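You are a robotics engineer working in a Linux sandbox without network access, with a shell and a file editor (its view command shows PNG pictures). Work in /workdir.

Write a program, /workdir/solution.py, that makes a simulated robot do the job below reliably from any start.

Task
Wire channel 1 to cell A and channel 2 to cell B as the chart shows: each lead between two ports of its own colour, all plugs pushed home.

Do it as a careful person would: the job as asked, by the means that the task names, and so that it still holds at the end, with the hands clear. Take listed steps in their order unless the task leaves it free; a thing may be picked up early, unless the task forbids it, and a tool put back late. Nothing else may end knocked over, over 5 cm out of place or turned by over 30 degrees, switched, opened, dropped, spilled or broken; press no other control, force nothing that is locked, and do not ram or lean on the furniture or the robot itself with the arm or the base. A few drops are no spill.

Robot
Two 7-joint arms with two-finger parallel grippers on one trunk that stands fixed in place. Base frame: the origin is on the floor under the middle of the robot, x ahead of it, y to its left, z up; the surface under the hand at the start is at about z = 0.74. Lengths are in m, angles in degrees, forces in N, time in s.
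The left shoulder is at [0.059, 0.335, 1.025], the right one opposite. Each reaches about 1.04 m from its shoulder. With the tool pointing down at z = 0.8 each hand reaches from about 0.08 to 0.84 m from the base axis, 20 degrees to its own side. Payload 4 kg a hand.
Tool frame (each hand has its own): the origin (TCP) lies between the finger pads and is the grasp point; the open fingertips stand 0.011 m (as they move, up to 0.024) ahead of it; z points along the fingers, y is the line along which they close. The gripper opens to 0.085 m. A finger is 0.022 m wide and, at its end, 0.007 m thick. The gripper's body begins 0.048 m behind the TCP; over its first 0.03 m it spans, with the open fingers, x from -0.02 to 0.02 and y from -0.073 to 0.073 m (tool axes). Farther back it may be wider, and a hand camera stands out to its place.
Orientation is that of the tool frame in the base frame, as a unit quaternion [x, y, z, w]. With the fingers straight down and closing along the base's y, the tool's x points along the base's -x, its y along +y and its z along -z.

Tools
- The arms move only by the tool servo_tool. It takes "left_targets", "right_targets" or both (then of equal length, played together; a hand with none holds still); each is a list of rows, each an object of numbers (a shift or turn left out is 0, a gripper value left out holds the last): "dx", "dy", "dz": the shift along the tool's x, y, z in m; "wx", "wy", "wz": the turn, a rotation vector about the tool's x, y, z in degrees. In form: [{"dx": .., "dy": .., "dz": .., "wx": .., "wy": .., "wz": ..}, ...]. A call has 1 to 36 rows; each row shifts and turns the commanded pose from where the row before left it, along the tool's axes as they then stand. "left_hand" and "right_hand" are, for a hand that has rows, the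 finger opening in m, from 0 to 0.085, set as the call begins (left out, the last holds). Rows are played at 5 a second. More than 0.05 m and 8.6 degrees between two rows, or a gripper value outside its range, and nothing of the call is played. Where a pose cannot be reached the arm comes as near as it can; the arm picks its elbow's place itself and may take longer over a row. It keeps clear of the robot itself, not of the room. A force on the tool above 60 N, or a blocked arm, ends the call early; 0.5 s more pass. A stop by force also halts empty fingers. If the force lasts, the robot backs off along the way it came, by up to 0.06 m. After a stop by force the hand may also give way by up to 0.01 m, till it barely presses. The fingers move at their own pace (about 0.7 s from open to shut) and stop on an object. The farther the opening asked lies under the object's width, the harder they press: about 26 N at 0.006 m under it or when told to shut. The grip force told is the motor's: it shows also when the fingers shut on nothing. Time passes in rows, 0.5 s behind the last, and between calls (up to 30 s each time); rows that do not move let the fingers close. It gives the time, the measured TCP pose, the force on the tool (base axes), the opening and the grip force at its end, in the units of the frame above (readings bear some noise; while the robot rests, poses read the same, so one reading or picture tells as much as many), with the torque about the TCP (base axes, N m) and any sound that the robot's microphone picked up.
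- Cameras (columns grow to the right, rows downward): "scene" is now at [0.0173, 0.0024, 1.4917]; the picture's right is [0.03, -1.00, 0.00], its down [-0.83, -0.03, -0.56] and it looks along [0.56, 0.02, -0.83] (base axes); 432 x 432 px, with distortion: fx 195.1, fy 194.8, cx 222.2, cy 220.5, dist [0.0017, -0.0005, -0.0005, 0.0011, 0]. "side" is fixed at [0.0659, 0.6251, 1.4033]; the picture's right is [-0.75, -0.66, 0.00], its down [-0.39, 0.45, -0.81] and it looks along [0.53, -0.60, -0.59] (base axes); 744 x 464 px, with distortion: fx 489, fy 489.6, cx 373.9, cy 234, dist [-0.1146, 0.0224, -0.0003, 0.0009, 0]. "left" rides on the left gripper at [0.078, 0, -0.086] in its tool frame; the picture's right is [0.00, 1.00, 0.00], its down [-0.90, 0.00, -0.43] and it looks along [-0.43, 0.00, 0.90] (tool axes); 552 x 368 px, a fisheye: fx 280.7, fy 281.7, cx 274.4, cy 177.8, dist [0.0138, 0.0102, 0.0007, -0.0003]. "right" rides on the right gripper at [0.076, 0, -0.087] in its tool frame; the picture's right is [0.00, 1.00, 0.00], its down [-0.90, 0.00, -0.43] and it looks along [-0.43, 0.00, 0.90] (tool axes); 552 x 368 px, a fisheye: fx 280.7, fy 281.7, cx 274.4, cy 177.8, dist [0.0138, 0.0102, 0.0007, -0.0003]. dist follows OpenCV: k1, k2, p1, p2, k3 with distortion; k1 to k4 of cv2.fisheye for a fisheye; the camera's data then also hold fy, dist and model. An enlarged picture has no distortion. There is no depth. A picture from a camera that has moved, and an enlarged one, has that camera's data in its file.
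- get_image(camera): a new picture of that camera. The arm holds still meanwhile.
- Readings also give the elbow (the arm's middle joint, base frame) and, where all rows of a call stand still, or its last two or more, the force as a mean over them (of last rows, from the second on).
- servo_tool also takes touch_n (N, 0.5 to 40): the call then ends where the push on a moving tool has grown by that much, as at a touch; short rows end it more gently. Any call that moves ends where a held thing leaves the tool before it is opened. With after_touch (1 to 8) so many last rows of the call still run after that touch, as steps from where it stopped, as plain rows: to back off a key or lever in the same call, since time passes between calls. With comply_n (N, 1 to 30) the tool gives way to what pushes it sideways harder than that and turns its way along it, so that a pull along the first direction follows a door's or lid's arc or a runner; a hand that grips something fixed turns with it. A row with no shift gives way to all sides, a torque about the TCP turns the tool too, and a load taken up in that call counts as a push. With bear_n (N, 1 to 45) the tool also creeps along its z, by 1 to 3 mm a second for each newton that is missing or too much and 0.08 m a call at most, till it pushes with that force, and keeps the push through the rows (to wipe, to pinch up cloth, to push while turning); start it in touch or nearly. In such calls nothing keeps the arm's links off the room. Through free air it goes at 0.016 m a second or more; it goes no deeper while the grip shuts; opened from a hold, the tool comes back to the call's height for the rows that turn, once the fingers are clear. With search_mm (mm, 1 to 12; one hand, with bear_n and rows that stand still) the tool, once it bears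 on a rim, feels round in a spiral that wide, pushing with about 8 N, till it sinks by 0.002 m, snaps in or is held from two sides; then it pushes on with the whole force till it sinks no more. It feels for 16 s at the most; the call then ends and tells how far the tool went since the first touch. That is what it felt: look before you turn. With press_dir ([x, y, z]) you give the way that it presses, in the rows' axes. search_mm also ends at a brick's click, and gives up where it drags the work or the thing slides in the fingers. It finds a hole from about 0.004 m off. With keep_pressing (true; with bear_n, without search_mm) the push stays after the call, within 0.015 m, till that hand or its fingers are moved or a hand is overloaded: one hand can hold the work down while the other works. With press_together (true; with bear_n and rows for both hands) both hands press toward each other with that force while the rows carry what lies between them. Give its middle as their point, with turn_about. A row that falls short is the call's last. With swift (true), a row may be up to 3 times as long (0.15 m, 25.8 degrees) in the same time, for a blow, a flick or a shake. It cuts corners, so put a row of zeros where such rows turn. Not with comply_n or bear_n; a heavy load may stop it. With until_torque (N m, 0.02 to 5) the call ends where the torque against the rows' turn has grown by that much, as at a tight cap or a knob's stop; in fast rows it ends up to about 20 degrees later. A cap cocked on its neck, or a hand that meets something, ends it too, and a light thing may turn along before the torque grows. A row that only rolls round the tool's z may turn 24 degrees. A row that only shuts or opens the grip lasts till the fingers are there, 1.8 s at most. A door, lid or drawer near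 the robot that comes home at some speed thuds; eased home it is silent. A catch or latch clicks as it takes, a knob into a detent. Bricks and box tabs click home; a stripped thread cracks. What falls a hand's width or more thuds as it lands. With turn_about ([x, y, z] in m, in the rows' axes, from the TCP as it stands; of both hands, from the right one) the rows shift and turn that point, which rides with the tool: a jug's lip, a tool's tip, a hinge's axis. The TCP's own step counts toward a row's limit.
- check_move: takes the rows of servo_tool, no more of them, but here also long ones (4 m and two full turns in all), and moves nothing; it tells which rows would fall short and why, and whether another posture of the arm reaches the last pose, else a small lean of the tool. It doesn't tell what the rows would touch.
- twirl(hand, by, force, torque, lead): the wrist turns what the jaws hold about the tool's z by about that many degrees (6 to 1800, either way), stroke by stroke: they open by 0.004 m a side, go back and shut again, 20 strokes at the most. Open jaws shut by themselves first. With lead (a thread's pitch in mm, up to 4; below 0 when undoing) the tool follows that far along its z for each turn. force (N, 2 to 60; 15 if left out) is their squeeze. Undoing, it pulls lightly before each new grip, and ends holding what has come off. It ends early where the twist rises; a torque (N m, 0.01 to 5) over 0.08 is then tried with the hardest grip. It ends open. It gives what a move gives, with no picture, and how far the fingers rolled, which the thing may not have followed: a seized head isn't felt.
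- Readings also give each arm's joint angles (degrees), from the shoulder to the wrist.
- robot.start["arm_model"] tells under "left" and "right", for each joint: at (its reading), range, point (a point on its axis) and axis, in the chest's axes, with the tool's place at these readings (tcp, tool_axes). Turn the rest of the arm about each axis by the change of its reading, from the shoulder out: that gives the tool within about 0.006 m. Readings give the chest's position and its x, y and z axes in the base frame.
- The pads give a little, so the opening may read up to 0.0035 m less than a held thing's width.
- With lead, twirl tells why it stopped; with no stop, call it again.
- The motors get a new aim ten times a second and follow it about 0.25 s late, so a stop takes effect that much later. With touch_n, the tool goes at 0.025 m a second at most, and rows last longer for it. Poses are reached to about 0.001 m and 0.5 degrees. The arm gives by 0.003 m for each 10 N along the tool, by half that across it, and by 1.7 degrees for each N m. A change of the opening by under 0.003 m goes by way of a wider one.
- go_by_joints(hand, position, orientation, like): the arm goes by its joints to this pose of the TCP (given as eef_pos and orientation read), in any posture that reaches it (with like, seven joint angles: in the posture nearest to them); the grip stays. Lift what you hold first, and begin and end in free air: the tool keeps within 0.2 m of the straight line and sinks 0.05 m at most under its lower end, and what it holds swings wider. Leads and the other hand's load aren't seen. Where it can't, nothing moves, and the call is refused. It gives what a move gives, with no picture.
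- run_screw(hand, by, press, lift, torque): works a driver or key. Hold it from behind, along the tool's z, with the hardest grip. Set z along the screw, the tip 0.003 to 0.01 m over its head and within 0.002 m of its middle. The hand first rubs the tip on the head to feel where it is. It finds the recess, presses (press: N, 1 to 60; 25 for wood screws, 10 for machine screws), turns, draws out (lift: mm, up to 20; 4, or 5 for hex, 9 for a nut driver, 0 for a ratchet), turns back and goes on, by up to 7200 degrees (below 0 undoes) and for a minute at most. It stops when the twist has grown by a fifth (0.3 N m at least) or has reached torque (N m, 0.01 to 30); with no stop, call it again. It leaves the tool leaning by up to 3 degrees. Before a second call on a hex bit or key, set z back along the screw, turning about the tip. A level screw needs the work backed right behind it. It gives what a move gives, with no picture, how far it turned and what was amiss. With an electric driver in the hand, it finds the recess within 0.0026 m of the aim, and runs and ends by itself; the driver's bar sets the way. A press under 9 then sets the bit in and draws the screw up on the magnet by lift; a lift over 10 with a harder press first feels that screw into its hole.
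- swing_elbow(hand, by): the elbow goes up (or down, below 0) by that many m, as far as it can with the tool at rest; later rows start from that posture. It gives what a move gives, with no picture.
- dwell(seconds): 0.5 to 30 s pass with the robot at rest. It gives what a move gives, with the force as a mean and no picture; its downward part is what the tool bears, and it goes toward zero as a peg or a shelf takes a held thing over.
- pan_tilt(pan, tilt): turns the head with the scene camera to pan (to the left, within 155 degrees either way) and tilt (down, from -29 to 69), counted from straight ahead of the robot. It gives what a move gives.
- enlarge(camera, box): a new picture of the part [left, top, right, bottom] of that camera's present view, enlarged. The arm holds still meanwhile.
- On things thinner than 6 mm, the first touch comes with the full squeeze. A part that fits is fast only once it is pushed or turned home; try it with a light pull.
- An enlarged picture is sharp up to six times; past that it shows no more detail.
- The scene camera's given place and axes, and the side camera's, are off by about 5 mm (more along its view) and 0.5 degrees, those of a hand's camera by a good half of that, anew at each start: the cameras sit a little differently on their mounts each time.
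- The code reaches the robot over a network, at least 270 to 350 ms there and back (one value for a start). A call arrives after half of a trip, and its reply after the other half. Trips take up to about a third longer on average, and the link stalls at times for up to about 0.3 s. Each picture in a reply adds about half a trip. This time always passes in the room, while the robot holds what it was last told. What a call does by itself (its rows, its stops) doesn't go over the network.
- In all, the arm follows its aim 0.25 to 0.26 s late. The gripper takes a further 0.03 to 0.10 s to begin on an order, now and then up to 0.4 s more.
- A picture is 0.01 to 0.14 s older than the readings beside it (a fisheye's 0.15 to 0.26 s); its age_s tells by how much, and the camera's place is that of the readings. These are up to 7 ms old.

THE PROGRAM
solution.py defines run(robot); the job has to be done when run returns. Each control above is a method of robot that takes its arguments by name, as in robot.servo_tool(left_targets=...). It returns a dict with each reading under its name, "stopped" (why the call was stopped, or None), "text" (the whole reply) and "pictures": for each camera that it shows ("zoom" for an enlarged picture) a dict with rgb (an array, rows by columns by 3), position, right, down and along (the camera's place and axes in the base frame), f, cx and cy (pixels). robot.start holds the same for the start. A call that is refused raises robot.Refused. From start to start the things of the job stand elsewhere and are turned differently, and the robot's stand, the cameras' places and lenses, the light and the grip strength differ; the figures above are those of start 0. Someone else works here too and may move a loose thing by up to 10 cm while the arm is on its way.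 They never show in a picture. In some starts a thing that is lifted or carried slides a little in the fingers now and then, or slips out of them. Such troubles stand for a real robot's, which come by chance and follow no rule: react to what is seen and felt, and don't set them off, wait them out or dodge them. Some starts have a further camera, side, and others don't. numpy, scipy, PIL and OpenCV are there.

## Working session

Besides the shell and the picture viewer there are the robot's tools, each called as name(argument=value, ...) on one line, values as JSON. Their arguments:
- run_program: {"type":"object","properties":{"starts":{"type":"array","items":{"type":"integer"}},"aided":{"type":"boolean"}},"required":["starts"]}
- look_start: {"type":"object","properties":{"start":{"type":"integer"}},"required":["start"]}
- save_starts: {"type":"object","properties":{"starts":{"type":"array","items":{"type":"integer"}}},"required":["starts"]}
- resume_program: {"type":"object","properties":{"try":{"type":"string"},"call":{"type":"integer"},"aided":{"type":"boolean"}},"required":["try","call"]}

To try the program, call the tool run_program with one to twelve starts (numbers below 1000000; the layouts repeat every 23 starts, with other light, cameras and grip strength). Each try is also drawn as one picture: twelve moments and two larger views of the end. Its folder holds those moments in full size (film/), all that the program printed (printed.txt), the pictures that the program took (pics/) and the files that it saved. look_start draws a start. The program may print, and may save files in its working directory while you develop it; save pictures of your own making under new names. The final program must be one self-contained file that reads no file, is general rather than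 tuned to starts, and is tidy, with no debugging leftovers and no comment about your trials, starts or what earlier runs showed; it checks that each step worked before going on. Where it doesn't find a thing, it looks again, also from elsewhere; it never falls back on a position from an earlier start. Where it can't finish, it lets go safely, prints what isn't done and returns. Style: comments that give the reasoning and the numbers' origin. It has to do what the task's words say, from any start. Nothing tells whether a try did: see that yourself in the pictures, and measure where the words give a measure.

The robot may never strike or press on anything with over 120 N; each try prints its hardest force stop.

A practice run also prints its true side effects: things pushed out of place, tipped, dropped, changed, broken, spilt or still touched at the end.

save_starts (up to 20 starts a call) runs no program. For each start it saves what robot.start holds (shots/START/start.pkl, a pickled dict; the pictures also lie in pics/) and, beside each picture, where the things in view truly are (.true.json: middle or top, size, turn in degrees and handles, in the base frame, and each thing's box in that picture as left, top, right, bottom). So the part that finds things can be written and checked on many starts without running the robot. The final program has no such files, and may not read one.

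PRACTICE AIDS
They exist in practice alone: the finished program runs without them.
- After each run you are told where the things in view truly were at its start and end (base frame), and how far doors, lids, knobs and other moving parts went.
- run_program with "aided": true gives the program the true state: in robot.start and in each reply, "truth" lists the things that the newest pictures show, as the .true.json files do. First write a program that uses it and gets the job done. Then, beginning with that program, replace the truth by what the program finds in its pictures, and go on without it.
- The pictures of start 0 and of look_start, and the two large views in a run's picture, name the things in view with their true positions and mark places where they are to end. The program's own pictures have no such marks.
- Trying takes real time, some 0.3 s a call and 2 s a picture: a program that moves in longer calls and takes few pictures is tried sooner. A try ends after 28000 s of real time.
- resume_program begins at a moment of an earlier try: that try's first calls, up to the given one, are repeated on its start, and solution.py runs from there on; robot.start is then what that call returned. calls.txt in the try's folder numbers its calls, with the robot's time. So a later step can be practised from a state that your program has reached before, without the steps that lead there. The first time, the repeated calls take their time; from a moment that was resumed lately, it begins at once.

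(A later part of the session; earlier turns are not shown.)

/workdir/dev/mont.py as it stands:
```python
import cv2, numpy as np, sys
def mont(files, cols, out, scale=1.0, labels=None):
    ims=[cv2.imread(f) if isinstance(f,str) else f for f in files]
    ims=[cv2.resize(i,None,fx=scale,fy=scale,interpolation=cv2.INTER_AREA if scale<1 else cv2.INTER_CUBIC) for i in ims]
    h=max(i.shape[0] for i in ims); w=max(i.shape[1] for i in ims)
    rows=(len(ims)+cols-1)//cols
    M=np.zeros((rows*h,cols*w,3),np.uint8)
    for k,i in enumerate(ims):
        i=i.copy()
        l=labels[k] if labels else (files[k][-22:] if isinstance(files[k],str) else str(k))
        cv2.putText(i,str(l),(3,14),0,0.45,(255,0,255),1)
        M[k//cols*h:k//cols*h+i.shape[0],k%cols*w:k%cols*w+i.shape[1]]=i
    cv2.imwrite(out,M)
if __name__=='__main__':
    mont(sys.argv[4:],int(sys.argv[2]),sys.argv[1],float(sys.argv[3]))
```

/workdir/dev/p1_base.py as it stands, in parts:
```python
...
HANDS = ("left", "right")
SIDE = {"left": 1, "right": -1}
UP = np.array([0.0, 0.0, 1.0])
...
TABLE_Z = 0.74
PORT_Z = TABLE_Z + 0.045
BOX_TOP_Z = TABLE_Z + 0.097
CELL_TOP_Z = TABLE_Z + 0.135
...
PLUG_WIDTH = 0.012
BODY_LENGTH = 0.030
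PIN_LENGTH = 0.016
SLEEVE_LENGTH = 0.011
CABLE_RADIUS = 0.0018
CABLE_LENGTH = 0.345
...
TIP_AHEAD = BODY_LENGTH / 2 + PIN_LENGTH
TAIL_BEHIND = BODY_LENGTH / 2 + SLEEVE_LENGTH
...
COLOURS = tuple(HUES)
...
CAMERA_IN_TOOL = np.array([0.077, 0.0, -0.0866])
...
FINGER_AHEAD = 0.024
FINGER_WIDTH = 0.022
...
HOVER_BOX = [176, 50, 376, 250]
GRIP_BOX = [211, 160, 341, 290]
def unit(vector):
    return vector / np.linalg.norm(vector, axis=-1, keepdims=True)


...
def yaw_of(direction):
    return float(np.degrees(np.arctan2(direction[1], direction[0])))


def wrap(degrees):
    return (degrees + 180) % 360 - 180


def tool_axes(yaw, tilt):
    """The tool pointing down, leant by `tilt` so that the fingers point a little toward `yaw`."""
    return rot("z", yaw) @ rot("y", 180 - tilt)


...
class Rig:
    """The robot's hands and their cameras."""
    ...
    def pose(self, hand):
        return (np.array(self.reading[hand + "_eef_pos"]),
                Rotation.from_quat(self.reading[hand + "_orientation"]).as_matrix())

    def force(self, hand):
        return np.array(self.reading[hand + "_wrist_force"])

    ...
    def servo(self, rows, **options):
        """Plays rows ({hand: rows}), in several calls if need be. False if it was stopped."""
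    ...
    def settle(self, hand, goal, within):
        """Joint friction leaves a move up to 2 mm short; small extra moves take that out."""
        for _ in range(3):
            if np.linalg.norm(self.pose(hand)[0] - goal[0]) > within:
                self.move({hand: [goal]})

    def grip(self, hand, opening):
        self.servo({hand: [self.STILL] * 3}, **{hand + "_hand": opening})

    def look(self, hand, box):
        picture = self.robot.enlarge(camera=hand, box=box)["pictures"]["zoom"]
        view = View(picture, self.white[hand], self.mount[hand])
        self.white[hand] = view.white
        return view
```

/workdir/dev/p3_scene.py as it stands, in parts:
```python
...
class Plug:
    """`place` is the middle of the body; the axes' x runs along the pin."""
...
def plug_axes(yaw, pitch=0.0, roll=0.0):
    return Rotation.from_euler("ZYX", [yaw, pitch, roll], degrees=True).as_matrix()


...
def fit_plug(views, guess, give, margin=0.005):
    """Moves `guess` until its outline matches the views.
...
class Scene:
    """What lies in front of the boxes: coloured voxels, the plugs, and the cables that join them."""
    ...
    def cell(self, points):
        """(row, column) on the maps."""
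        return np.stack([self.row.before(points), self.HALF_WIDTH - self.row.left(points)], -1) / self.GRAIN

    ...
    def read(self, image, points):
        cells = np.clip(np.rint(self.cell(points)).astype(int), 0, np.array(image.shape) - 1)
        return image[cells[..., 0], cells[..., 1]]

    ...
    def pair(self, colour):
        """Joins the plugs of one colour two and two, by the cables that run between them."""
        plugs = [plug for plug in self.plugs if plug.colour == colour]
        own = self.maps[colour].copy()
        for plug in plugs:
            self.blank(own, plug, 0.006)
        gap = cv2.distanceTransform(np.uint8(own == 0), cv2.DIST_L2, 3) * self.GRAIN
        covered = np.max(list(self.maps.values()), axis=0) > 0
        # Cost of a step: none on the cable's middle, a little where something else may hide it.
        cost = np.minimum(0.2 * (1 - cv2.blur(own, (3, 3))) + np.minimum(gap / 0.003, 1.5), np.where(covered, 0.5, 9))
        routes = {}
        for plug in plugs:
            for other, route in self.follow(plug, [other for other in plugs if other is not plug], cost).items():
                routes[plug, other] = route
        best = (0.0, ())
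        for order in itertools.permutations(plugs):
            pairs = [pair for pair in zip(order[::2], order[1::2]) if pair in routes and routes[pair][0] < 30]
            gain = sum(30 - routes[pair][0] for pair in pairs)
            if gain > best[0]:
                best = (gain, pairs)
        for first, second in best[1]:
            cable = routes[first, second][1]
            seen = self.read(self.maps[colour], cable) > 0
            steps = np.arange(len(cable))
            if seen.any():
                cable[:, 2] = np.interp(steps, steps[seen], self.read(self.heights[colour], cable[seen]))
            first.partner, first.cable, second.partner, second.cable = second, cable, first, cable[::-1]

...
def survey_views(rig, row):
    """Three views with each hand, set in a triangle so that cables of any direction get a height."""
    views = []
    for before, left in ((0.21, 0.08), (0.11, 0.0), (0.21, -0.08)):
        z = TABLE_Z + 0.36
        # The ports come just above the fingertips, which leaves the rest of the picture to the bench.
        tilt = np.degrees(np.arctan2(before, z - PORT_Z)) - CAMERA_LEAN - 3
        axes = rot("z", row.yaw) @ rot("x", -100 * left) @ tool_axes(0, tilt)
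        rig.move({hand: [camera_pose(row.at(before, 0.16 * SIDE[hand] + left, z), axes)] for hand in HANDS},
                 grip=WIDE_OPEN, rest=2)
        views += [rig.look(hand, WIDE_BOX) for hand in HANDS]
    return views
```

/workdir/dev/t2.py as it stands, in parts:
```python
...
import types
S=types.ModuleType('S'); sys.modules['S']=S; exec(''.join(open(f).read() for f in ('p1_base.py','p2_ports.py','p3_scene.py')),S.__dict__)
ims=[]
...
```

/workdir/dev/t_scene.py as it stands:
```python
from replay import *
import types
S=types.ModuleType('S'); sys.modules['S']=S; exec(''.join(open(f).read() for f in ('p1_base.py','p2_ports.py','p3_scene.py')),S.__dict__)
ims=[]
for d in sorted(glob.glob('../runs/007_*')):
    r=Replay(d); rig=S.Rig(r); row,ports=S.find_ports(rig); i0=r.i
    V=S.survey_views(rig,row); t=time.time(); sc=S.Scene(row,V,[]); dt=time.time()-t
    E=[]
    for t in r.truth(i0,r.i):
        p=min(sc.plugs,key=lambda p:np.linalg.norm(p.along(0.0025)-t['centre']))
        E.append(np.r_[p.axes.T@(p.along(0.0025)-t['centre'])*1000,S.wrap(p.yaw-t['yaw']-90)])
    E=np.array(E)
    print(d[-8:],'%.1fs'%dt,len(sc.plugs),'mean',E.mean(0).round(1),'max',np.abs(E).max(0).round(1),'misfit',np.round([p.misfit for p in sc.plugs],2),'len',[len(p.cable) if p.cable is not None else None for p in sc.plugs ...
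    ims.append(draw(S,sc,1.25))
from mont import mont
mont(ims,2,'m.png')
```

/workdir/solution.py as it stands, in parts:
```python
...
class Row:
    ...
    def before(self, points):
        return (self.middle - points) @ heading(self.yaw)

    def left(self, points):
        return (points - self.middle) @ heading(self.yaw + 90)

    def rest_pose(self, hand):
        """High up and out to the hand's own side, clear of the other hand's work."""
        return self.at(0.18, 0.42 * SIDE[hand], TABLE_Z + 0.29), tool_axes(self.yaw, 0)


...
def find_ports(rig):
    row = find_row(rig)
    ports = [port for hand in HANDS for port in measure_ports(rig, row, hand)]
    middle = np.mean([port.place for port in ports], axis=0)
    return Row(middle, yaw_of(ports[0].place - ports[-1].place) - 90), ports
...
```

```bash
cd /workdir/dev; sed -i 's/^PIN_LENGTH = 0.016/PIN_LENGTH = 0.018/; s/^SLEEVE_LENGTH = 0.011/SLEEVE_LENGTH = 0.010/' p1_base.py; sed -i 's/along(0.0025)/along(0.004)/g' t_scene.py; time python3 t_scene.py
```

```text
7_start0 9.1s 12 mean [-0.   1.2 -1.   0.8] max [1.2 2.7 3.8 7.3] misfit [0.09 0.09 0.11 0.11 0.1  0.11 0.11 0.18 0.08 0.08 0.08 0.09] len [68, 68, 69, 69, 68, 68, 69, 69, 68, 68, 68, 68]
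_start17 7.9s 12 mean [-0.8 -0.3 -0.4 -0. ] max [1.4 1.5 1.4 1.5] misfit [0.11 0.11 0.12 0.13 0.11 0.11 0.13 0.13 0.09 0.09 0.09 0.1 ] len [69, 69, 68, 68, 69, 69, 69, 69, 68, 68, 68, 68]
_start18 6.7s 12 mean [-0.  -1.  -1.1 -0.2] max [1.4 1.6 2.5 0.8] misfit [0.09 0.1  0.1  0.1  0.08 0.09 0.11 0.11 0.07 0.08 0.09 0.12] len [68, 69, 68, 69, 69, 69, 69, 69, 68, 68, 68, 68]
_start20 6.5s 12 mean [-0.1 -0.8 -0.3  0.3] max [1.2 1.6 1.5 3.3] misfit [0.08 0.09 0.1  0.11 0.1  0.1  0.11 0.11 0.08 0.09 0.1  0.1 ] len [69, 69, 69, 69, 69, 69, 69, 69, 68, 69, 69, 68]
7_start7 5.8s 12 mean [ 1.1 -0.4 -0.3 -0.1] max [1.7 1.  0.8 1. ] misfit [0.09 0.09 0.1  0.12 0.09 0.09 0.1  0.11 0.07 0.08 0.08 0.08] len [69, 69, 69, 69, 68, 68, 68, 68, 68, 69, 68, 69]
7_start8 8.9s 12 mean [ 0.6  0.2 -0.5 -0.2] max [1.6 1.  1.  2.7] misfit [0.09 0.09 0.09 0.1  0.1  0.13 0.13 0.17 0.07 0.07 0.08 0.08] len [68, 68, 68, 68, 67, 67, None, None, 68, 68, 67, 67]
real	0m51.598s
user	1m13.570s
sys	0m1.283s
```

View /workdir/dev/m.png

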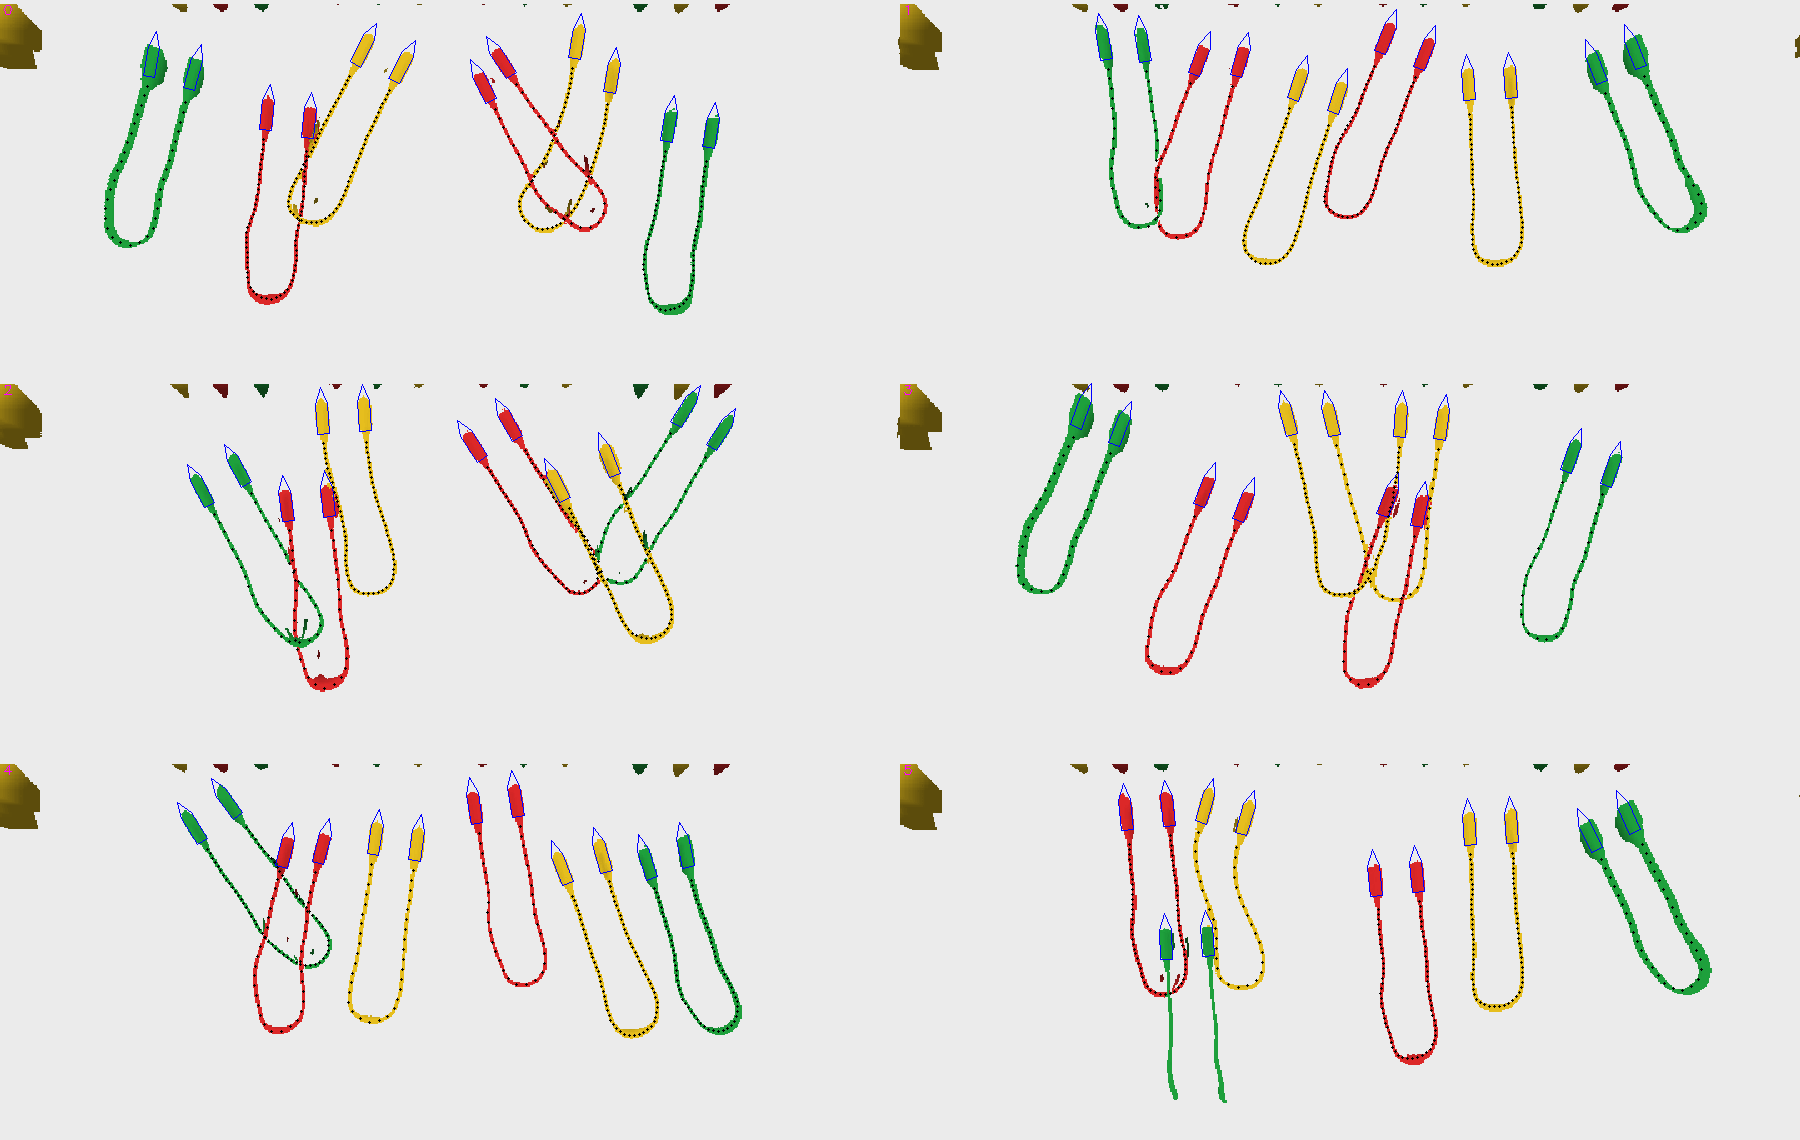

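```bash
cd /workdir/dev
python3 - <<'E'
s=open('p3_scene.py').read()
s=s.replace("""np.where(covered, 0.5, 9))
        routes = {}""","""np.where(covered, 0.5, 9))
        # Near the robot a loop may leave the pictures or hang over the bench's edge.
        unseen = np.s_[int(BENCH_DEPTH / self.GRAIN):]
        cost[unseen] = np.minimum(cost[unseen], 0.4)
        routes = {}""")
s=s.replace("for before, left in ((0.21, 0.08), (0.11, 0.0), (0.21, -0.08)):","for before, left in ((0.22, 0.11), (0.11, 0.0), (0.22, -0.11)):").replace("0.16 * SIDE[hand] + left","0.18 * SIDE[hand] + left")
open('p3_scene.py','w').write(s)
s=open('p1_base.py').read()
s=s.replace("PORT_Z = TABLE_Z + 0.045\n","BENCH_DEPTH = 0.30\nPORT_Z = TABLE_Z + 0.045\n")
open('p1_base.py','w').write(s)
E
cat > p4_grasp.py <<'E'


# -------------------------------------------------------------------------------------- grasps

# The hand's outline, by distance behind the fingertips: half its width along the tool's x, and
# how far it stands out beyond the finger opening along y.
HULL_DEPTHS = (0.0, 0.010, 0.020, 0.036, 0.040, 0.070, 0.098, 0.102, 0.20)
HULL_X = (0.011, 0.011, 0.011, 0.011, 0.020, 0.020, 0.020, 0.040, 0.045)
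HULL_Y = (0.007, 0.007, 0.013, 0.018, 0.022, 0.042, 0.055, 0.055, 0.055)
# Leant by 18 degrees the hand clears the boxes' top edge by 1 cm with the plug pushed home.
TILT = 18


@dataclass
class Grasp:
    plug: Plug
    place: np.ndarray
    axes: np.ndarray
    opening: float
    room: float
    cost: float

    def raised(self, distance):
        return self.place - distance * self.axes[:, 2], self.axes


def balls_of(plug):
    """A plug as a chain of balls: rows of x, y, z, radius."""
    along = np.arange(-TAIL_BEHIND, TIP_AHEAD, 0.004)
    radii = np.where(np.abs(along) < BODY_LENGTH / 2 - 0.002, PLUG_WIDTH / 2, np.where(along > 0, 0.002, 0.0035))
    return np.column_stack([plug.along(along), radii])


def cable_balls(cable):
    return np.column_stack([cable, np.full(len(cable), CABLE_RADIUS)])


def things_near(scene, plug):
    """Balls for what would yield to a finger, and for the seated plugs, which would not."""
    soft, hard = [np.zeros((0, 4))], [np.zeros((0, 4))]
    for other in scene.plugs:
        if other is not plug:
            (hard if other.port else soft).append(balls_of(other))
        if other.cable is not None:
            # Each plug brings its half of the cable; the plug's own first 4 cm are no obstacle.
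            soft.append(cable_balls(other.cable[8 * (other is plug):len(other.cable) // 2 + 1]))
    return np.concatenate(soft), np.concatenate(hard)


def room_for_hand(row, soft, hard, tips, axes, opening):
    """Least clearance of a hand that comes along its z until its fingertips are at `tips`.

    Soft things count only in the fingertips' way, since the fingers' slanted backs brush them aside.
    """
    def gaps(balls, whole):
        x, y, z = ((balls[:, :3] - tips) @ axes).T
        half_x, beyond = (np.interp(-z * whole, HULL_DEPTHS, sizes) for sizes in (HULL_X, HULL_Y))
        return np.max([np.abs(x) - half_x, np.abs(y) - opening / 2 - beyond, z], axis=0) - balls[:, 3]

    depths = np.arange(0, 0.2, 0.01)
    half_x, half_y = np.interp(depths, HULL_DEPTHS, HULL_X), np.interp(depths, HULL_DEPTHS, HULL_Y) + opening / 2
    edges = [np.column_stack([x * half_x, y * half_y, -depths]) for x in (-1, 1) for y in (-1, 1)]
    camera = CAMERA_IN_TOOL - FINGER_AHEAD * UP + 0.025 * np.array(list(itertools.product((-1, 1), repeat=3)))
    hull = tips + np.concatenate(edges + [camera]) @ axes.T
    from_boxes = np.maximum(row.before(hull), hull[:, 2] - CELL_TOP_Z)
    return np.concatenate([gaps(soft, False), gaps(hard, True) - 0.001, from_boxes - 0.003]).min()


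def level_axes(plug):
    """The plug's axes without its roll, which the closing fingers take out."""
    return plug_axes(plug.yaw, -np.degrees(np.arcsin(plug.axes[2, 0])))


def body_grasps(scene, plug):
    """Grasps from which the plug can be pushed home, the best first."""
    soft, hard = things_near(scene, plug)
    soft = soft[np.linalg.norm(soft[:, :3] - plug.place, axis=1) < 0.09]
    level = level_axes(plug)
    grasps = []
    for tilt, along, lift, opening in itertools.product(
            (TILT, 11, 26), (-0.003, 0.0, -0.007, -0.011), (0.0, 0.003), (0.026, 0.021, 0.017)):
        axes = level @ tool_axes(0, tilt)
        # The fingertips' rear corner is their lowest; it goes to 1 mm above the plug's underside.
        height = 0.001 + lift - PLUG_WIDTH / 2 + FINGER_WIDTH / 2 * np.sin(np.radians(tilt))
        tips = plug.place + level @ [along, 0, height]
        room = room_for_hand(scene.row, soft, hard, tips, axes, opening)
        cost = (max(0.003 - room, 0) / 0.001 + abs(tilt - TILT) / 16 + abs(along + 0.003) / 0.006
                + lift / 0.002 + (0.026 - opening) / 0.007)
        grasps.append(Grasp(plug, tips - FINGER_AHEAD * axes[:, 2], axes, opening, room, cost))
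    return sorted(grasps, key=lambda grasp: grasp.cost)
E
cat > p5_work.py <<'E'


# ------------------------------------------------------------------------------------- handling

class Setback(Exception):
    """One try at a plug did not work; the scene has to be looked at again."""


HOVER = 0.07
CARRY_Z = PORT_Z + 0.035
HELD_GIVE = (0.005, 0.001, 0.003, 2, 8, 1.5)


class Hand:
    """One hand at work, and the pose in its tool frame of the plug that it holds."""

    def __init__(self, rig, name, row):
        self.rig, self.name, self.row = rig, name, row
        self.held = None

    def move(self, *waypoints, **options):
        return self.rig.move({self.name: list(waypoints)}, **options)

    def hold(self, plug):
        place, axes = self.rig.pose(self.name)
        self.held = Plug(plug.colour, axes.T @ (plug.place - place), axes.T @ plug.axes)

    def plug(self):
        place, axes = self.rig.pose(self.name)
        return Plug(self.held.colour, place + axes @ self.held.place, axes @ self.held.axes)

    def pose_for(self, place, axes):
        """The tool pose that brings the held plug to a pose."""
        tool = axes @ self.held.axes.T
        return place - tool @ self.held.place, tool

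    def pose_before(self, port, gap):
        """The tool pose that holds the pin's tip `gap` in front of a port."""
        return self.pose_for(port.place - (TIP_AHEAD + gap) * port.inward, plug_axes(yaw_of(port.inward)))

    def take(self, grasp):
        rig, plug = self.rig, grasp.plug
        other = HANDS[self.name == "left"]
        place, axes = grasp.raised(HOVER)
        rig.move({self.name: [(place + 0.06 * UP, axes)], other: [self.row.rest_pose(other)]}, rest=0)
        self.move((place, axes), step=0.03, grip=0.05, rest=2)
        # Someone may have moved the lead since the survey.
        seen = fit_plug([rig.look(self.name, HOVER_BOX)], plug, (0.004, 0.004, 0.001, 5, 2, 6))
        shift = seen.place - plug.place
        print("  hover", (plug.axes.T @ shift * 1000).round(1), round(wrap(seen.yaw - plug.yaw), 1), round(seen.misfit, 2))
        if seen.misfit > 0.4 or np.linalg.norm(shift) > 0.007:
            raise Setback("the plug is no longer where it was")
        grasp.place = grasp.place + shift
        self.move(grasp.raised(0.05), grip=grasp.opening)
        self.move(grasp.raised(0.02), step=0.015)
        rig.settle(self.name, grasp.raised(0.02), 0.001)
        self.move(grasp.raised(0), step=0.005, touch_n=4)
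        short = (grasp.place - rig.pose(self.name)[0]) @ grasp.axes[:, 2]
        if short > 0.005:
            raise Setback("the fingers met something on the way down")
        rig.grip(self.name, 0.0)
        print("  grip short", round(short * 1000, 1), "width", rig.opening(self.name), rig.force(self.name))
        if not self.grips_body():
            raise Setback("the fingers did not close on the plug alone")
        self.hold(Plug(plug.colour, seen.place, level_axes(plug)))
        # The closing fingers have centred the plug and squared it.
        self.held.place[1] = 0
        pin = unit(self.held.axes[:, 0] * [1, 0, 1])
        self.held.axes = np.column_stack([pin, [0, 1, 0], np.cross(pin, [0, 1, 0])])

    def grips_body(self):
        return 0.0095 < self.rig.opening(self.name) < 0.0138

    def carry(self, port, back):
        plug = self.plug()
        low = plug.along(-back) + 0.003 * UP
        high = low * [1, 1, 0] + CARRY_Z * UP - max(0.055 - self.row.before(low), 0) * port.inward
        place, axes = self.pose_before(port, 0.022)
        done = self.move(self.pose_for(low, plug.axes), self.pose_for(high, plug.axes),
                         (place + (CARRY_Z - PORT_Z) * UP, axes), (place, axes), step=0.018, rest=2)
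        print("  carried", self.rig.force(self.name), self.rig.opening(self.name), self.rig.reading["stopped"])
        if not done or not self.grips_body():
            raise Setback("the plug was lost on the way")

    def insert(self, port):
        rig = self.rig
        for reach in (4, 7, 7):
            guess = self.plug()
            seen = fit_plug([rig.look(self.name, GRIP_BOX)], guess, HELD_GIVE)
            print("  held", (guess.axes.T @ (seen.place - guess.place) * 1000).round(1),
                  Rotation.from_matrix(guess.axes.T @ seen.axes).as_rotvec(degrees=True).round(1), round(seen.misfit, 2))
            self.hold(seen)
            aim = self.pose_before(port, 0.005)
            self.move(aim, step=0.01)
            rig.settle(self.name, aim, 0.0007)
            rig.servo({self.name: [rig.STILL] * 5}, bear_n=20, search_mm=reach,
                      press_dir=[float(part) for part in aim[1].T @ port.inward])
            tip = self.plug().along(TIP_AHEAD) - port.place
            snapped = "snap" in rig.reading["text"]
            print("  in", (tip * 1000).round(1), snapped, rig.force(self.name), rig.reading["t"])
            if snapped:
                return
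            self.move(self.pose_before(port, 0.022), step=0.01, rest=2)
            if not self.grips_body():
                break
        raise Setback("the plug did not go home")

    def let_go(self):
        self.held = None
        self.rig.grip(self.name, 0.026)
        place, axes = self.rig.pose(self.name)
        clear = place - 0.05 * axes[:, 2]
        self.move((clear, axes), (clear * [1, 1, 0] + (TABLE_Z + 0.22) * UP, axes), step=0.025, rest=0)


# ------------------------------------------------------------------------------------- planning

def mate_of(port, ports):
    return next(other for other in ports if other is not port and (other.hand, other.colour) == (port.hand, port.colour))


def open_leads(scene, ports):
    """For each unfinished lead, its loose plugs with the ports where they belong."""
    leads = []
    for colour in COLOURS:
        plugs = sorted((plug for plug in scene.plugs if plug.colour == colour and plug.partner),
                       key=lambda plug: -scene.row.left(plug.place + plug.partner.place))
        free = [port for port in ports if port.colour == colour and all(plug.port is not port for plug in scene.plugs)]
        for plug in plugs:
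            if not plug.port and plug.partner.port:
                leads.append([(plug, mate_of(plug.partner.port, ports))])
        pairs = [(first, second) for first, second in (free[i:i + 2] for i in range(len(free) - 1)) if first.hand == second.hand]
        loose = [(plug, plug.partner) for plug in plugs if not plug.port and not plug.partner.port
                 and scene.row.left(plug.place) > scene.row.left(plug.partner.place)]
        if len(loose) == len(pairs):
            leads += [list(zip(ends, pair)) for ends, pair in zip(loose, pairs)]
    return leads


def hanging_cable(first, second):
    """About where a lead will lie between two ports."""
    t = np.linspace(0, 1, 70)[:, None]
    start, end = (port.place - (BODY_LENGTH / 2 + TAIL_BEHIND) * port.inward for port in (first, second))
    for out in np.arange(0.05, 0.25, 0.005):
        cable = start + (end - start) * t ** 2 * (3 - 2 * t) - 3 * t * (1 - t) * out * first.inward
        if np.linalg.norm(np.diff(cable, axis=0), axis=1).sum() > 0.96 * CABLE_LENGTH:
            break
    return cable


def next_move(scene, ports):
    leads = open_leads(scene, ports)
    if not leads:
        return None
    row = scene.row
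    count = len(leads)
    harm = np.zeros((count, count))
    for i, lead in enumerate(leads):
        port = lead[0][1]
        mate = mate_of(port, ports)
        cable = np.concatenate([hanging_cable(port, mate)] + [end.place - np.outer(np.arange(0, 0.04, 0.005), end.inward) for end in (port, mate)])
        for j, other in enumerate(leads):
            for plug, _ in other * (i != j):
                gap = np.linalg.norm((cable - plug.place)[:, :2], axis=1).min()
                harm[i, j] += np.clip((0.035 - gap) / 0.015, 0, 1) * (1.5 if row.before(plug.place) < 0.07 else 1)
    grasps = {plug: body_grasps(scene, plug) for lead in leads for plug, _ in lead}
    now = [sum(min(grasps[plug][0].cost, 10) for plug, _ in lead) / 5 - 3 * (len(lead) == 1) for lead in leads]
    order = min(itertools.permutations(range(count)),
                key=lambda order: now[order[0]] + sum(harm[i, j] for i, j in itertools.combinations(order, 2)))
    lead = leads[order[0]]
    if len(lead) == 2:
        leftward = sum(row.left(port.place) - row.left(plug.place) for plug, port in lead) > 0
        lead = lead if leftward else lead[::-1]
    plug, port = lead[0]
    grasp = grasps[plug][0]
    print(port.name, "from", round(row.before(plug.place), 3), round(row.left(plug.place), 3), round(plug.place[2], 3), round(plug.yaw), "room", round(grasp.room * 1000, 1),
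          "harm", round(sum(harm[i, j] for i, j in itertools.combinations(order, 2)), 1))
    return grasp, port


def run(robot):
    rig = Rig(robot)
    row, ports = find_ports(rig)
    seated = []
    for _ in range(15):
        scene = Scene(row, survey_views(rig, row), seated)
        seated = [plug.port for plug in scene.plugs if plug.port]
        move = next_move(scene, ports)
        if move is None:
            break
        grasp, port = move
        hand = Hand(rig, port.hand, row)
        try:
            hand.take(grasp)
            hand.carry(port, 0.0)
            hand.insert(port)
            seated.append(port)
        except Setback as setback:
            print("  !", setback)
        hand.let_go()
    print("seated", len(seated))
E
cat > rec.py <<'E'


_plain_run = run
_BGR = {'red': (40, 40, 220), 'green': (60, 160, 30), 'yellow': (30, 190, 230)}


def _draw(sc, k=1.25):
    im = np.full(sc.maps['red'].shape + (3,), 235, np.uint8)
    H = np.zeros(im.shape[:2])
    for c in sc.maps:
        m = (sc.maps[c] > 0) & (sc.heights[c] >= H); H[m] = sc.heights[c][m]
        im[m] = np.clip(np.array(_BGR[c]) * (1 - np.clip((sc.heights[c][m, None] - 0.745) / 0.09, 0, 0.6)), 0, 255)
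    im = cv2.resize(im, None, fx=k, fy=k, interpolation=cv2.INTER_NEAREST)
    px = lambda p: ((sc.cell(p)[..., ::-1] + 0.5) * k).astype(np.int32)
    for p in sc.plugs:
        q = p.place + np.array([[.015, .006, 0], [.033, 0, 0], [.015, -.006, 0], [-.015, -.006, 0], [-.015, .006, 0]]) @ p.axes.T
        cv2.polylines(im, [px(q)], True, (255, 0, 0) if p.port is None else (255, 0, 255), 1)
        if p.cable is not None:
            for u in px(p.cable[::2]): cv2.circle(im, tuple(map(int, u)), 1, (0, 0, 0), -1)
    return im[:330, 80:-80]


def run(robot):
    import pickle, time, builtins
    log, scenes, notes = [], [], []

    class Rec:
        start = robot.start
        Refused = robot.Refused

        def __getattr__(self, name):
            def call(**kw):
                t0 = time.process_time()
                out = getattr(robot, name)(**kw)
                small = dict(out)
                if "pictures" in small:
                    small["pictures"] = {c: {k: (cv2.imencode(".png", np.asarray(v))[1] if k == "rgb" else v) for k, v in p.items()} for c, p in out["pictures"].items()}
                log.append((name, kw, small, t0))
                return out
            return call

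    init = Scene.__init__

    def recorded(self, *args):
        init(self, *args)
        cv2.imwrite("scene%02d.png" % len(scenes), _draw(self))
        globals()["print"]("S%d call %d plugs %d paired %d" % (len(scenes), len(log), len(self.plugs), sum(p.partner is not None for p in self.plugs)))
        scenes.append((len(log), len(self.views), [p.name for p in args[2]]))
    Scene.__init__ = recorded
    globals()["print"] = lambda *a: notes.append(" ".join(map(str, a)))
    try:
        _plain_run(Rec())
    finally:
        Scene.__init__ = init
        pickle.dump(({k: v for k, v in robot.start.items() if k != "pictures"}, log), open("log.pkl", "wb"))
        pickle.dump(scenes, open("scenes.pkl", "wb"))
        open("notes.txt", "w").write("\n".join(notes) + "\n")
        builtins.print(notes[-1:], len(scenes), "scenes", sum("!" in n for n in notes), "setbacks")
E
cat > build.sh <<'E'
#!/bin/sh
cd /workdir/dev; cat p[0-9]_*.py $1 > ../solution.py; python3 -m py_compile ../solution.py && wc -l ../solution.py
E
chmod +x build.sh; ./build.sh rec.py
```

```text
1077 ../solution.py
```

run_program(starts=[0,7], aided=true)

```text
start 0: the program ran to its end; ended at 1132 s after 495 calls; force stops 0; side effects: none; picture: runs/008_start0/film.png
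truly, at the start (base frame, m): red patch lead middle [0.456, -0.055, 0.745]; red banana plug middle [0.536, 0.013, 0.746], turned -64.0 degrees; red banana plug middle [0.56, -0.005, 0.746], turned -57.0 degrees; green patch lead middle [0.45, 0.352, 0.743]; green banana plug middle [0.562, 0.341, 0.746], turned -107.0 degrees; green banana plug middle [0.55, 0.301, 0.746], turned -107.0 degrees; yellow patch lead middle [0.459, -0.068, 0.743]; yellow banana plug middle [0.581, -0.082, 0.746], turned -100.0 degrees; yellow banana plug middle [0.547, -0.117, 0.746], turned -99.0 degrees; red patch lead middle [0.395, 0.22, 0.743]; red banana plug middle [0.509, 0.228, 0.746], turned -97.0 degrees; red banana plug middle [0.501, 0.186, 0.746], turned -95.0 degrees; green patch lead middle [0.385, -0.179, 0.743]; green banana plug middle [0.498, -0.174, 0.746], turned -99.0 degrees; green banana plug middle [0.492, -0.215, 0.746], turned -99.0 degrees; yellow patch lead middle [0.465, 0.161, 0.743]
truly, at the end (base frame, m): red patch lead middle [0.491, -0.065, 0.743]; red banana plug middle [0.554, 0.028, 0.746], turned -44.0 degrees; red banana plug middle [0.574, 0.008, 0.746], turned -36.0 degrees; green patch lead middle [0.502, 0.178, 0.766]; green banana plug middle [0.608, 0.235, 0.785], turned -90.0 degrees; green banana plug middle [0.608, 0.12, 0.785], turned -90.0 degrees; yellow patch lead middle [0.524, -0.126, 0.774]; yellow banana plug middle [0.608, -0.072, 0.785], turned -90.0 degrees; yellow banana plug middle [0.608, -0.187, 0.785], turned -90.0 degrees; red patch lead middle [0.503, 0.219, 0.764]; red banana plug middle [0.608, 0.277, 0.785], turned -90.0 degrees; red banana plug middle [0.608, 0.162, 0.785], turned -90.0 degrees; green patch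 lead middle [0.503, -0.088, 0.765]; green banana plug middle [0.608, -0.03, 0.785], turned -90.0 degrees; green banana plug middle [0.608, -0.145, 0.785], turned -90.0 degrees; yellow patch lead middle [0.475, 0.173, 0.743]
['seated 8'] 15 scenes 7 setbacks

start 7: the program ran to its end; ended at 1027 s after 494 calls; force stops 0; side effects: none; picture: runs/008_start7/film.png
truly, at the start (base frame, m): red patch lead middle [0.57, -0.017, 0.743]; red banana plug middle [0.676, 0.021, 0.746], turned -81.0 degrees; red banana plug middle [0.683, -0.02, 0.746], turned -81.0 degrees; green patch lead middle [0.577, 0.222, 0.743]; green banana plug middle [0.655, 0.303, 0.746], turned -58.0 degrees; green banana plug middle [0.679, 0.268, 0.746], turned -55.0 degrees; yellow patch lead middle [0.517, -0.121, 0.743]; yellow banana plug middle [0.615, -0.065, 0.746], turned -69.0 degrees; yellow banana plug middle [0.627, -0.106, 0.746], turned -74.0 degrees; red patch lead middle [0.525, 0.211, 0.745]; red banana plug middle [0.631, 0.209, 0.748], turned -104.0 degrees; red banana plug middle [0.635, 0.173, 0.746], turned -104.0 degrees; green patch lead middle [0.52, -0.202, 0.743]; green banana plug middle [0.62, -0.151, 0.746], turned -72.0 degrees; green banana plug middle [0.632, -0.189, 0.746], turned -77.0 degrees; yellow patch lead middle [0.532, 0.114, 0.743]
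truly, at the end (base frame, m): red patch lead middle [0.57, -0.014, 0.743]; red banana plug middle [0.676, 0.021, 0.746], turned -81.0 degrees; red banana plug middle [0.683, -0.02, 0.746], turned -82.0 degrees; green patch lead middle [0.602, 0.178, 0.766]; green banana plug middle [0.708, 0.235, 0.785], turned -90.0 degrees; green banana plug middle [0.708, 0.12, 0.785], turned -90.0 degrees; yellow patch lead middle [0.591, -0.129, 0.756]; yellow banana plug middle [0.675, -0.069, 0.767], turned -89.0 degrees; yellow banana plug middle [0.708, -0.187, 0.785], turned -91.0 degrees; red patch lead middle [0.517, 0.16, 0.743]; red banana plug middle [0.625, 0.178, 0.746], turned -86.0 degrees; red banana plug middle [0.628, 0.165, 0.746], turned -82.0 degrees; green patch lead middle [0.65, -0.096, 0.786]; green banana plug middle [0.708, -0.03, 0.785], turned -90.0 degrees; green banana plug middle [0.708, -0.145, 0.785], turned -90.0 degrees; yellow patch lead middle [0.532, 0.104, 0.743]
['seated 5'] 15 scenes 10 setbacks
```

```bash
cd /workdir/runs; cat 008_start0/notes.txt; ls 008_start0 | head -40; cd ../dev; python3 mont.py m.png 3 0.85 ../runs/008_start0/scene0[0-9].png ../runs/008_start0/scene1[04].png
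```

```text
S0 call 28 plugs 12 paired 12
green port of channel 2 from 0.126 -0.218 0.745 -9 room 16.1 harm 4.8
  hover [ 2.4  0.8 -0.7] -0.2 0.05
  grip short -0.2 width 0.0121 [0.3 0.5 1.5]
  carried [0.4 0.5 0.2] 0.0121 None
  held [ 9.5  2.2 -5.7] [-1.4 -2.7 -1.1] 0.23
  in [22.6  0.9 -7.8] False [-2.  -0.2 -1.5] 79.8
  held [ 1.5 -0.  -1.8] [ 0.8 -1.4  0.7] 0.3
  in [ 23.    1.  -10.7] False [-3.1  0.  -0.7] 103.3
  held [ 1.3  0.2 -1.1] [ 1.8 -1.3 -0.2] 0.26
  in [13.5  7.4  1.4] False [-7.4  0.  -2.3] 127.2
  ! the plug did not go home
S1 call 67 plugs 12 paired 12
yellow port of cell B from 0.076 -0.162 0.746 -10 room 14.8 harm 4.4
  hover [ 1.5  0.6 -0.3] 0.0 0.04
  grip short -0.7 width 0.0119 [0.1 0.2 0.3]
  carried [-0.3 -0.7  0.2] 0.0119 None
  held [ 2.7  2.1 -0.5] [-1.1  0.1 -0.3] 0.15
  in [21.2  1.  -3. ] True [-1.3  0.1 -1.2] 179.5
S2 call 94 plugs 12 paired 12
yellow port of channel 2 from 0.038 -0.12 0.745 23 room 3.8 harm 4.5
  hover [ 1.7  0.7 -0.4] -0.1 0.05
  grip short 0.1 width 0.0118 [ 0.2 -1.4  1. ]
  carried [-0.5 -0.3  0. ] 0.0118 None
  held [-2.   2.2  3.2] [-1.5  7.2  0.5] 0.14
  in [17.1  0.9 -3. ] True [-0.9  0.9 -1.1] 228.7
S3 call 119 plugs 12 paired 12
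red port of cell A from 0.115 0.183 0.746 -7 room 16.2 harm 4.0
  hover [ 0.9  0.4 -0.6] 0.0 0.04
  grip short 1.4 width 0.0121 [-0.2 -0.3  1.2]
  carried [-1.  -0.6 -0.1] 0.0121 None
  held [0.9 1.7 0.6] [ 1.8  1.3 -0.2] 0.15
  in [19.4  0.6 -3. ] True [-1.2 -0.2 -1.5] 274.4
S4 call 144 plugs 12 paired 12
red port of channel 1 from 0.115 0.134 0.746 -23 room -4.2 harm 3.7
  hover [ 1.3  0.4 -0.7] -0.1 0.04
  grip short 0.8 width 0.012 [-0.7 -0.3  0.9]
  carried [0.3 0.1 0. ] 0.012 None
  held [3.2 1.3 1.1] [ 1.4  6.  -0.3] 0.11
  in [19.9  0.2 -2.6] True [-1.7 -1.  -1.9] 317.8
S5 call 168 plugs 12 paired 12
green port of channel 1 from 0.074 0.257 0.745 -16 room 6.1 harm 3.4
  hover [ 2.2  0.2 -0.6] -0.7 0.04
  grip short 1.7 width 0.0123 [0.4 0.  0.2]
  carried [-0.3  1.   0. ] 0.0123 None
  held [ 4.4  1.6 -2.5] [-0.8  0.3 -0.3] 0.18
  in [24.   0.6 -6.4] True [-0.2 -0.9 -1.4] 371.6
S6 call 194 plugs 12 paired 12
green port of cell A from 0.059 0.285 0.745 42 room 7.1 harm 3.4
  hover [ 1.7  0.6 -0.8] -0.2 0.05
  grip short 0.7 width 0.0121 [-0.6  0.2  0.1]
  carried [-0.2  0.3  0. ] 0.0121 None
  held [ 6.4  1.5 -4.6] [ 0.5 -4.2  0.4] 0.14
  in [21.3  0.5 -6.2] False [-0.6 -0.2 -1. ] 423.5
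  held [ 2.9 -0.2 -3.4] [ 1.  -3.3 -0.1] 0.16
  in [ 21.5  -0.2 -10.9] False [-1.5 -1.4 -0.9] 447.4
  held [0.  0.2 0.5] [ 0.3 -3.  -0.1] 0.08
  in [21.2  0.2 -9.7] False [-14.2   0.6   1.8] 473.9
  ! the plug did not go home
S7 call 234 plugs 12 paired 12
green port of cell A from 0.05 0.193 0.746 26 room 11.7 harm 3.4
  hover [ 1.7  0.8 -0.8] 0.2 0.05
  grip short -0.6 width 0.012 [0.1 0.4 1.6]
  carried [-0.1  0.4 -0.1] 0.012 None
  held [ 5.7  1.2 -4.2] [ 1.  -3.5  0.4] 0.15
  in [20.4  0.2 -5.5] False [-1.1 -1.1 -1.4] 527.2
  held [ 3.8  0.2 -3.9] [ 1.2 -3.6  0.1] 0.13
  in [21.2  0.  -8.8] False [-2.3 -0.8 -0.6] 543.7
  held [ 0.2  0.1 -0.3] [ 0.2 -0.7 -0.2] 0.09
  in [21.3 -0.2 -8.9] False [-1.2 -0.4 -0.7] 567.5
  ! the plug did not go home
S8 call 273 plugs 12 paired 12
green port of cell A from 0.055 0.194 0.746 25 room 13.5 harm 3.4
  hover [ 1.7  0.4 -0.8] 0.2 0.05
  grip short 0.5 width 0.0118 [0.4 0.9 0.2]
  carried [ 0.   0.6 -0.5] 0.0118 None
  held [ 7.1  1.4 -4.8] [ 0.8 -3.8  0.3] 0.14
  in [20.7  0.2 -6.2] False [-0.8  0.   0. ] 620.7
  held [ 2.4 -0.1 -2.7] [ 0.9 -2.8 -0.1] 0.12
  in [20.7 -0.1 -9.5] False [-2.  -0.1 -0.6] 643.0
  held [ 0.9 -0.3 -1.1] [-0.1 -2.8 -0. ] 0.08
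  in [ 21.2  -0.7 -10.2] False [-11.7   0.4  -0.4] 669.6
  ! the plug did not go home
S9 call 314 plugs 12 paired 12
green port of cell A from 0.047 0.193 0.746 24 room 11.1 harm 3.4
  hover [ 1.6  0.8 -0.6] 0.4 0.05
  grip short -0.8 width 0.0119 [0.1 0.4 0.2]
  carried [-0.2  1.2 -0.1] 0.0119 None
  held [ 5.5  1.4 -3.8] [ 0.4 -4.2  0.1] 0.16
  in [20.4  0.4 -5.3] False [-2.  -0.5 -1.1] 723.0
  held [ 1.9 -0.  -2.3] [-0.4 -1.4 -0.2] 0.13
  in [20.1  0.5 -7. ] False [-1.3 -0.8 -1.3] 739.4
  held [ 0.1  0.1 -0.2] [-0.1  0.1  0. ] 0.1
  in [20.6  0.3 -7.5] False [-0.4  1.  -0.9] 754.6
  ! the plug did not go home
S10 call 354 plugs 12 paired 12
green port of cell A from 0.053 0.19 0.747 23 room 17.6 harm 3.4
  hover [ 1.2  0.4 -0.7] 0.2 0.05
  grip short -0.8 width 0.012 [-0.1  0.1  0.9]
  carried [ 0.4 -0.1 -0.6] 0.012 None
  held [ 5.7  1.1 -4.3] [-0.4 -2.6  0. ] 0.16
  in [22.9  0.2 -5.7] True [-0.7  0.  -0.7] 810.9
S11 call 382 plugs 12 paired 12
green port of channel 2 from 0.043 -0.075 0.748 7 room 2.8 harm 1.2
  hover [ 1.4  0.7 -0.8] 0.0 0.06
  grip short 0.5 width 0.012 [0.6 0.2 1. ]
  carried [-0.1  0.6  0. ] 0.012 None
  held [ 9.1  2.1 -6.3] [-0.2 -0.8 -0.6] 0.2
  in [26.6  0.7 -8. ] True [-0.7 -0.8 -0.2] 862.4
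S12 call 406 plugs 12 paired 12
green port of cell B from 0.121 -0.252 0.746 -62 room 3.5 harm 1.2
  hover [ 1.6  0.8 -0.8] -0.2 0.05
  grip short -0.3 width 0.0119 [0.2 0.6 0.1]
  carried [-0.6  0.   0.4] 0.0119 None
  held [ 7.7  1.9 -5.7] [ 1.1 -4.6 -0.6] 0.26
  in [19.7  0.  -6.7] False [-3.1 -1.  -0.7] 911.5
  held [ 3.1  0.3 -3.9] [-0.8 -2.1 -0. ] 0.24
  in [11.2  7.2  1.3] False [-9.3  0.9 -2.8] 934.2
  held [ 1.8 -0.1 -2.1] [-0.2 -2.9 -0. ] 0.34
  in [12.5 -1.2  5.7] False [-9.   2.2  0. ] 958.0
  ! the plug did not go home
S13 call 438 plugs 12 paired 12
green port of cell B from 0.053 -0.226 0.748 -17 room -10.4 harm 0.9
  hover [ 2.4  1.  -1. ] -0.8 0.05
  grip short -0.5 width 0.012 [-0.1 -0.8 -0.8]
  carried [-0.4 -0.3 -0.2] 0.012 None
  held [ 1.9  2.  -4.5] [ 2.3 12.4  2. ] 0.31
  in [ 8.4 -0.9  0.3] False [-7.4 -0.6  1.8] 1023.7
  held [ 2.1 -0.  -0.9] [ 0.2 -0.2 -0.8] 0.31
  in [11.2 -2.1  4.4] False [-8.7  2.1 -0.7] 1048.9
  held [ 4.1 -0.5 -2.8] [-1.2 -4.5 -0. ] 0.32
  in [19.2  0.6  4.8] False [-2.8 -0.6 -0.2] 1071.2
  ! the plug did not go home
S14 call 477 plugs 12 paired 12
green port of cell B from 0.051 -0.177 0.752 14 room -9.5 harm 0.0
  hover [ 2.6  0.9 -0.5] 0.7 0.04
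  grip short -1.8 width 0.012 [1.  0.3 0.2]
  carried [-0.8  0.2  0.6] 0.012 None
  held [10.9  2.2 -6. ] [ -0.1 -16.5   0.4] 0.31
  in [24.   0.7 -9.7] True [-0.4 -0.3 -0.9] 1128.1
seated 8
calls.txt
film
film.png
log.pkl
notes.txt
pics
printed.txt
scene00.png
scene01.png
scene02.png
scene03.png
scene04.png
scene05.png
scene06.png
scene07.png
scene08.png
scene09.png
scene10.png
scene11.png
scene12.png
scene13.png
scene14.png
scenes.pkl
solution.py
```

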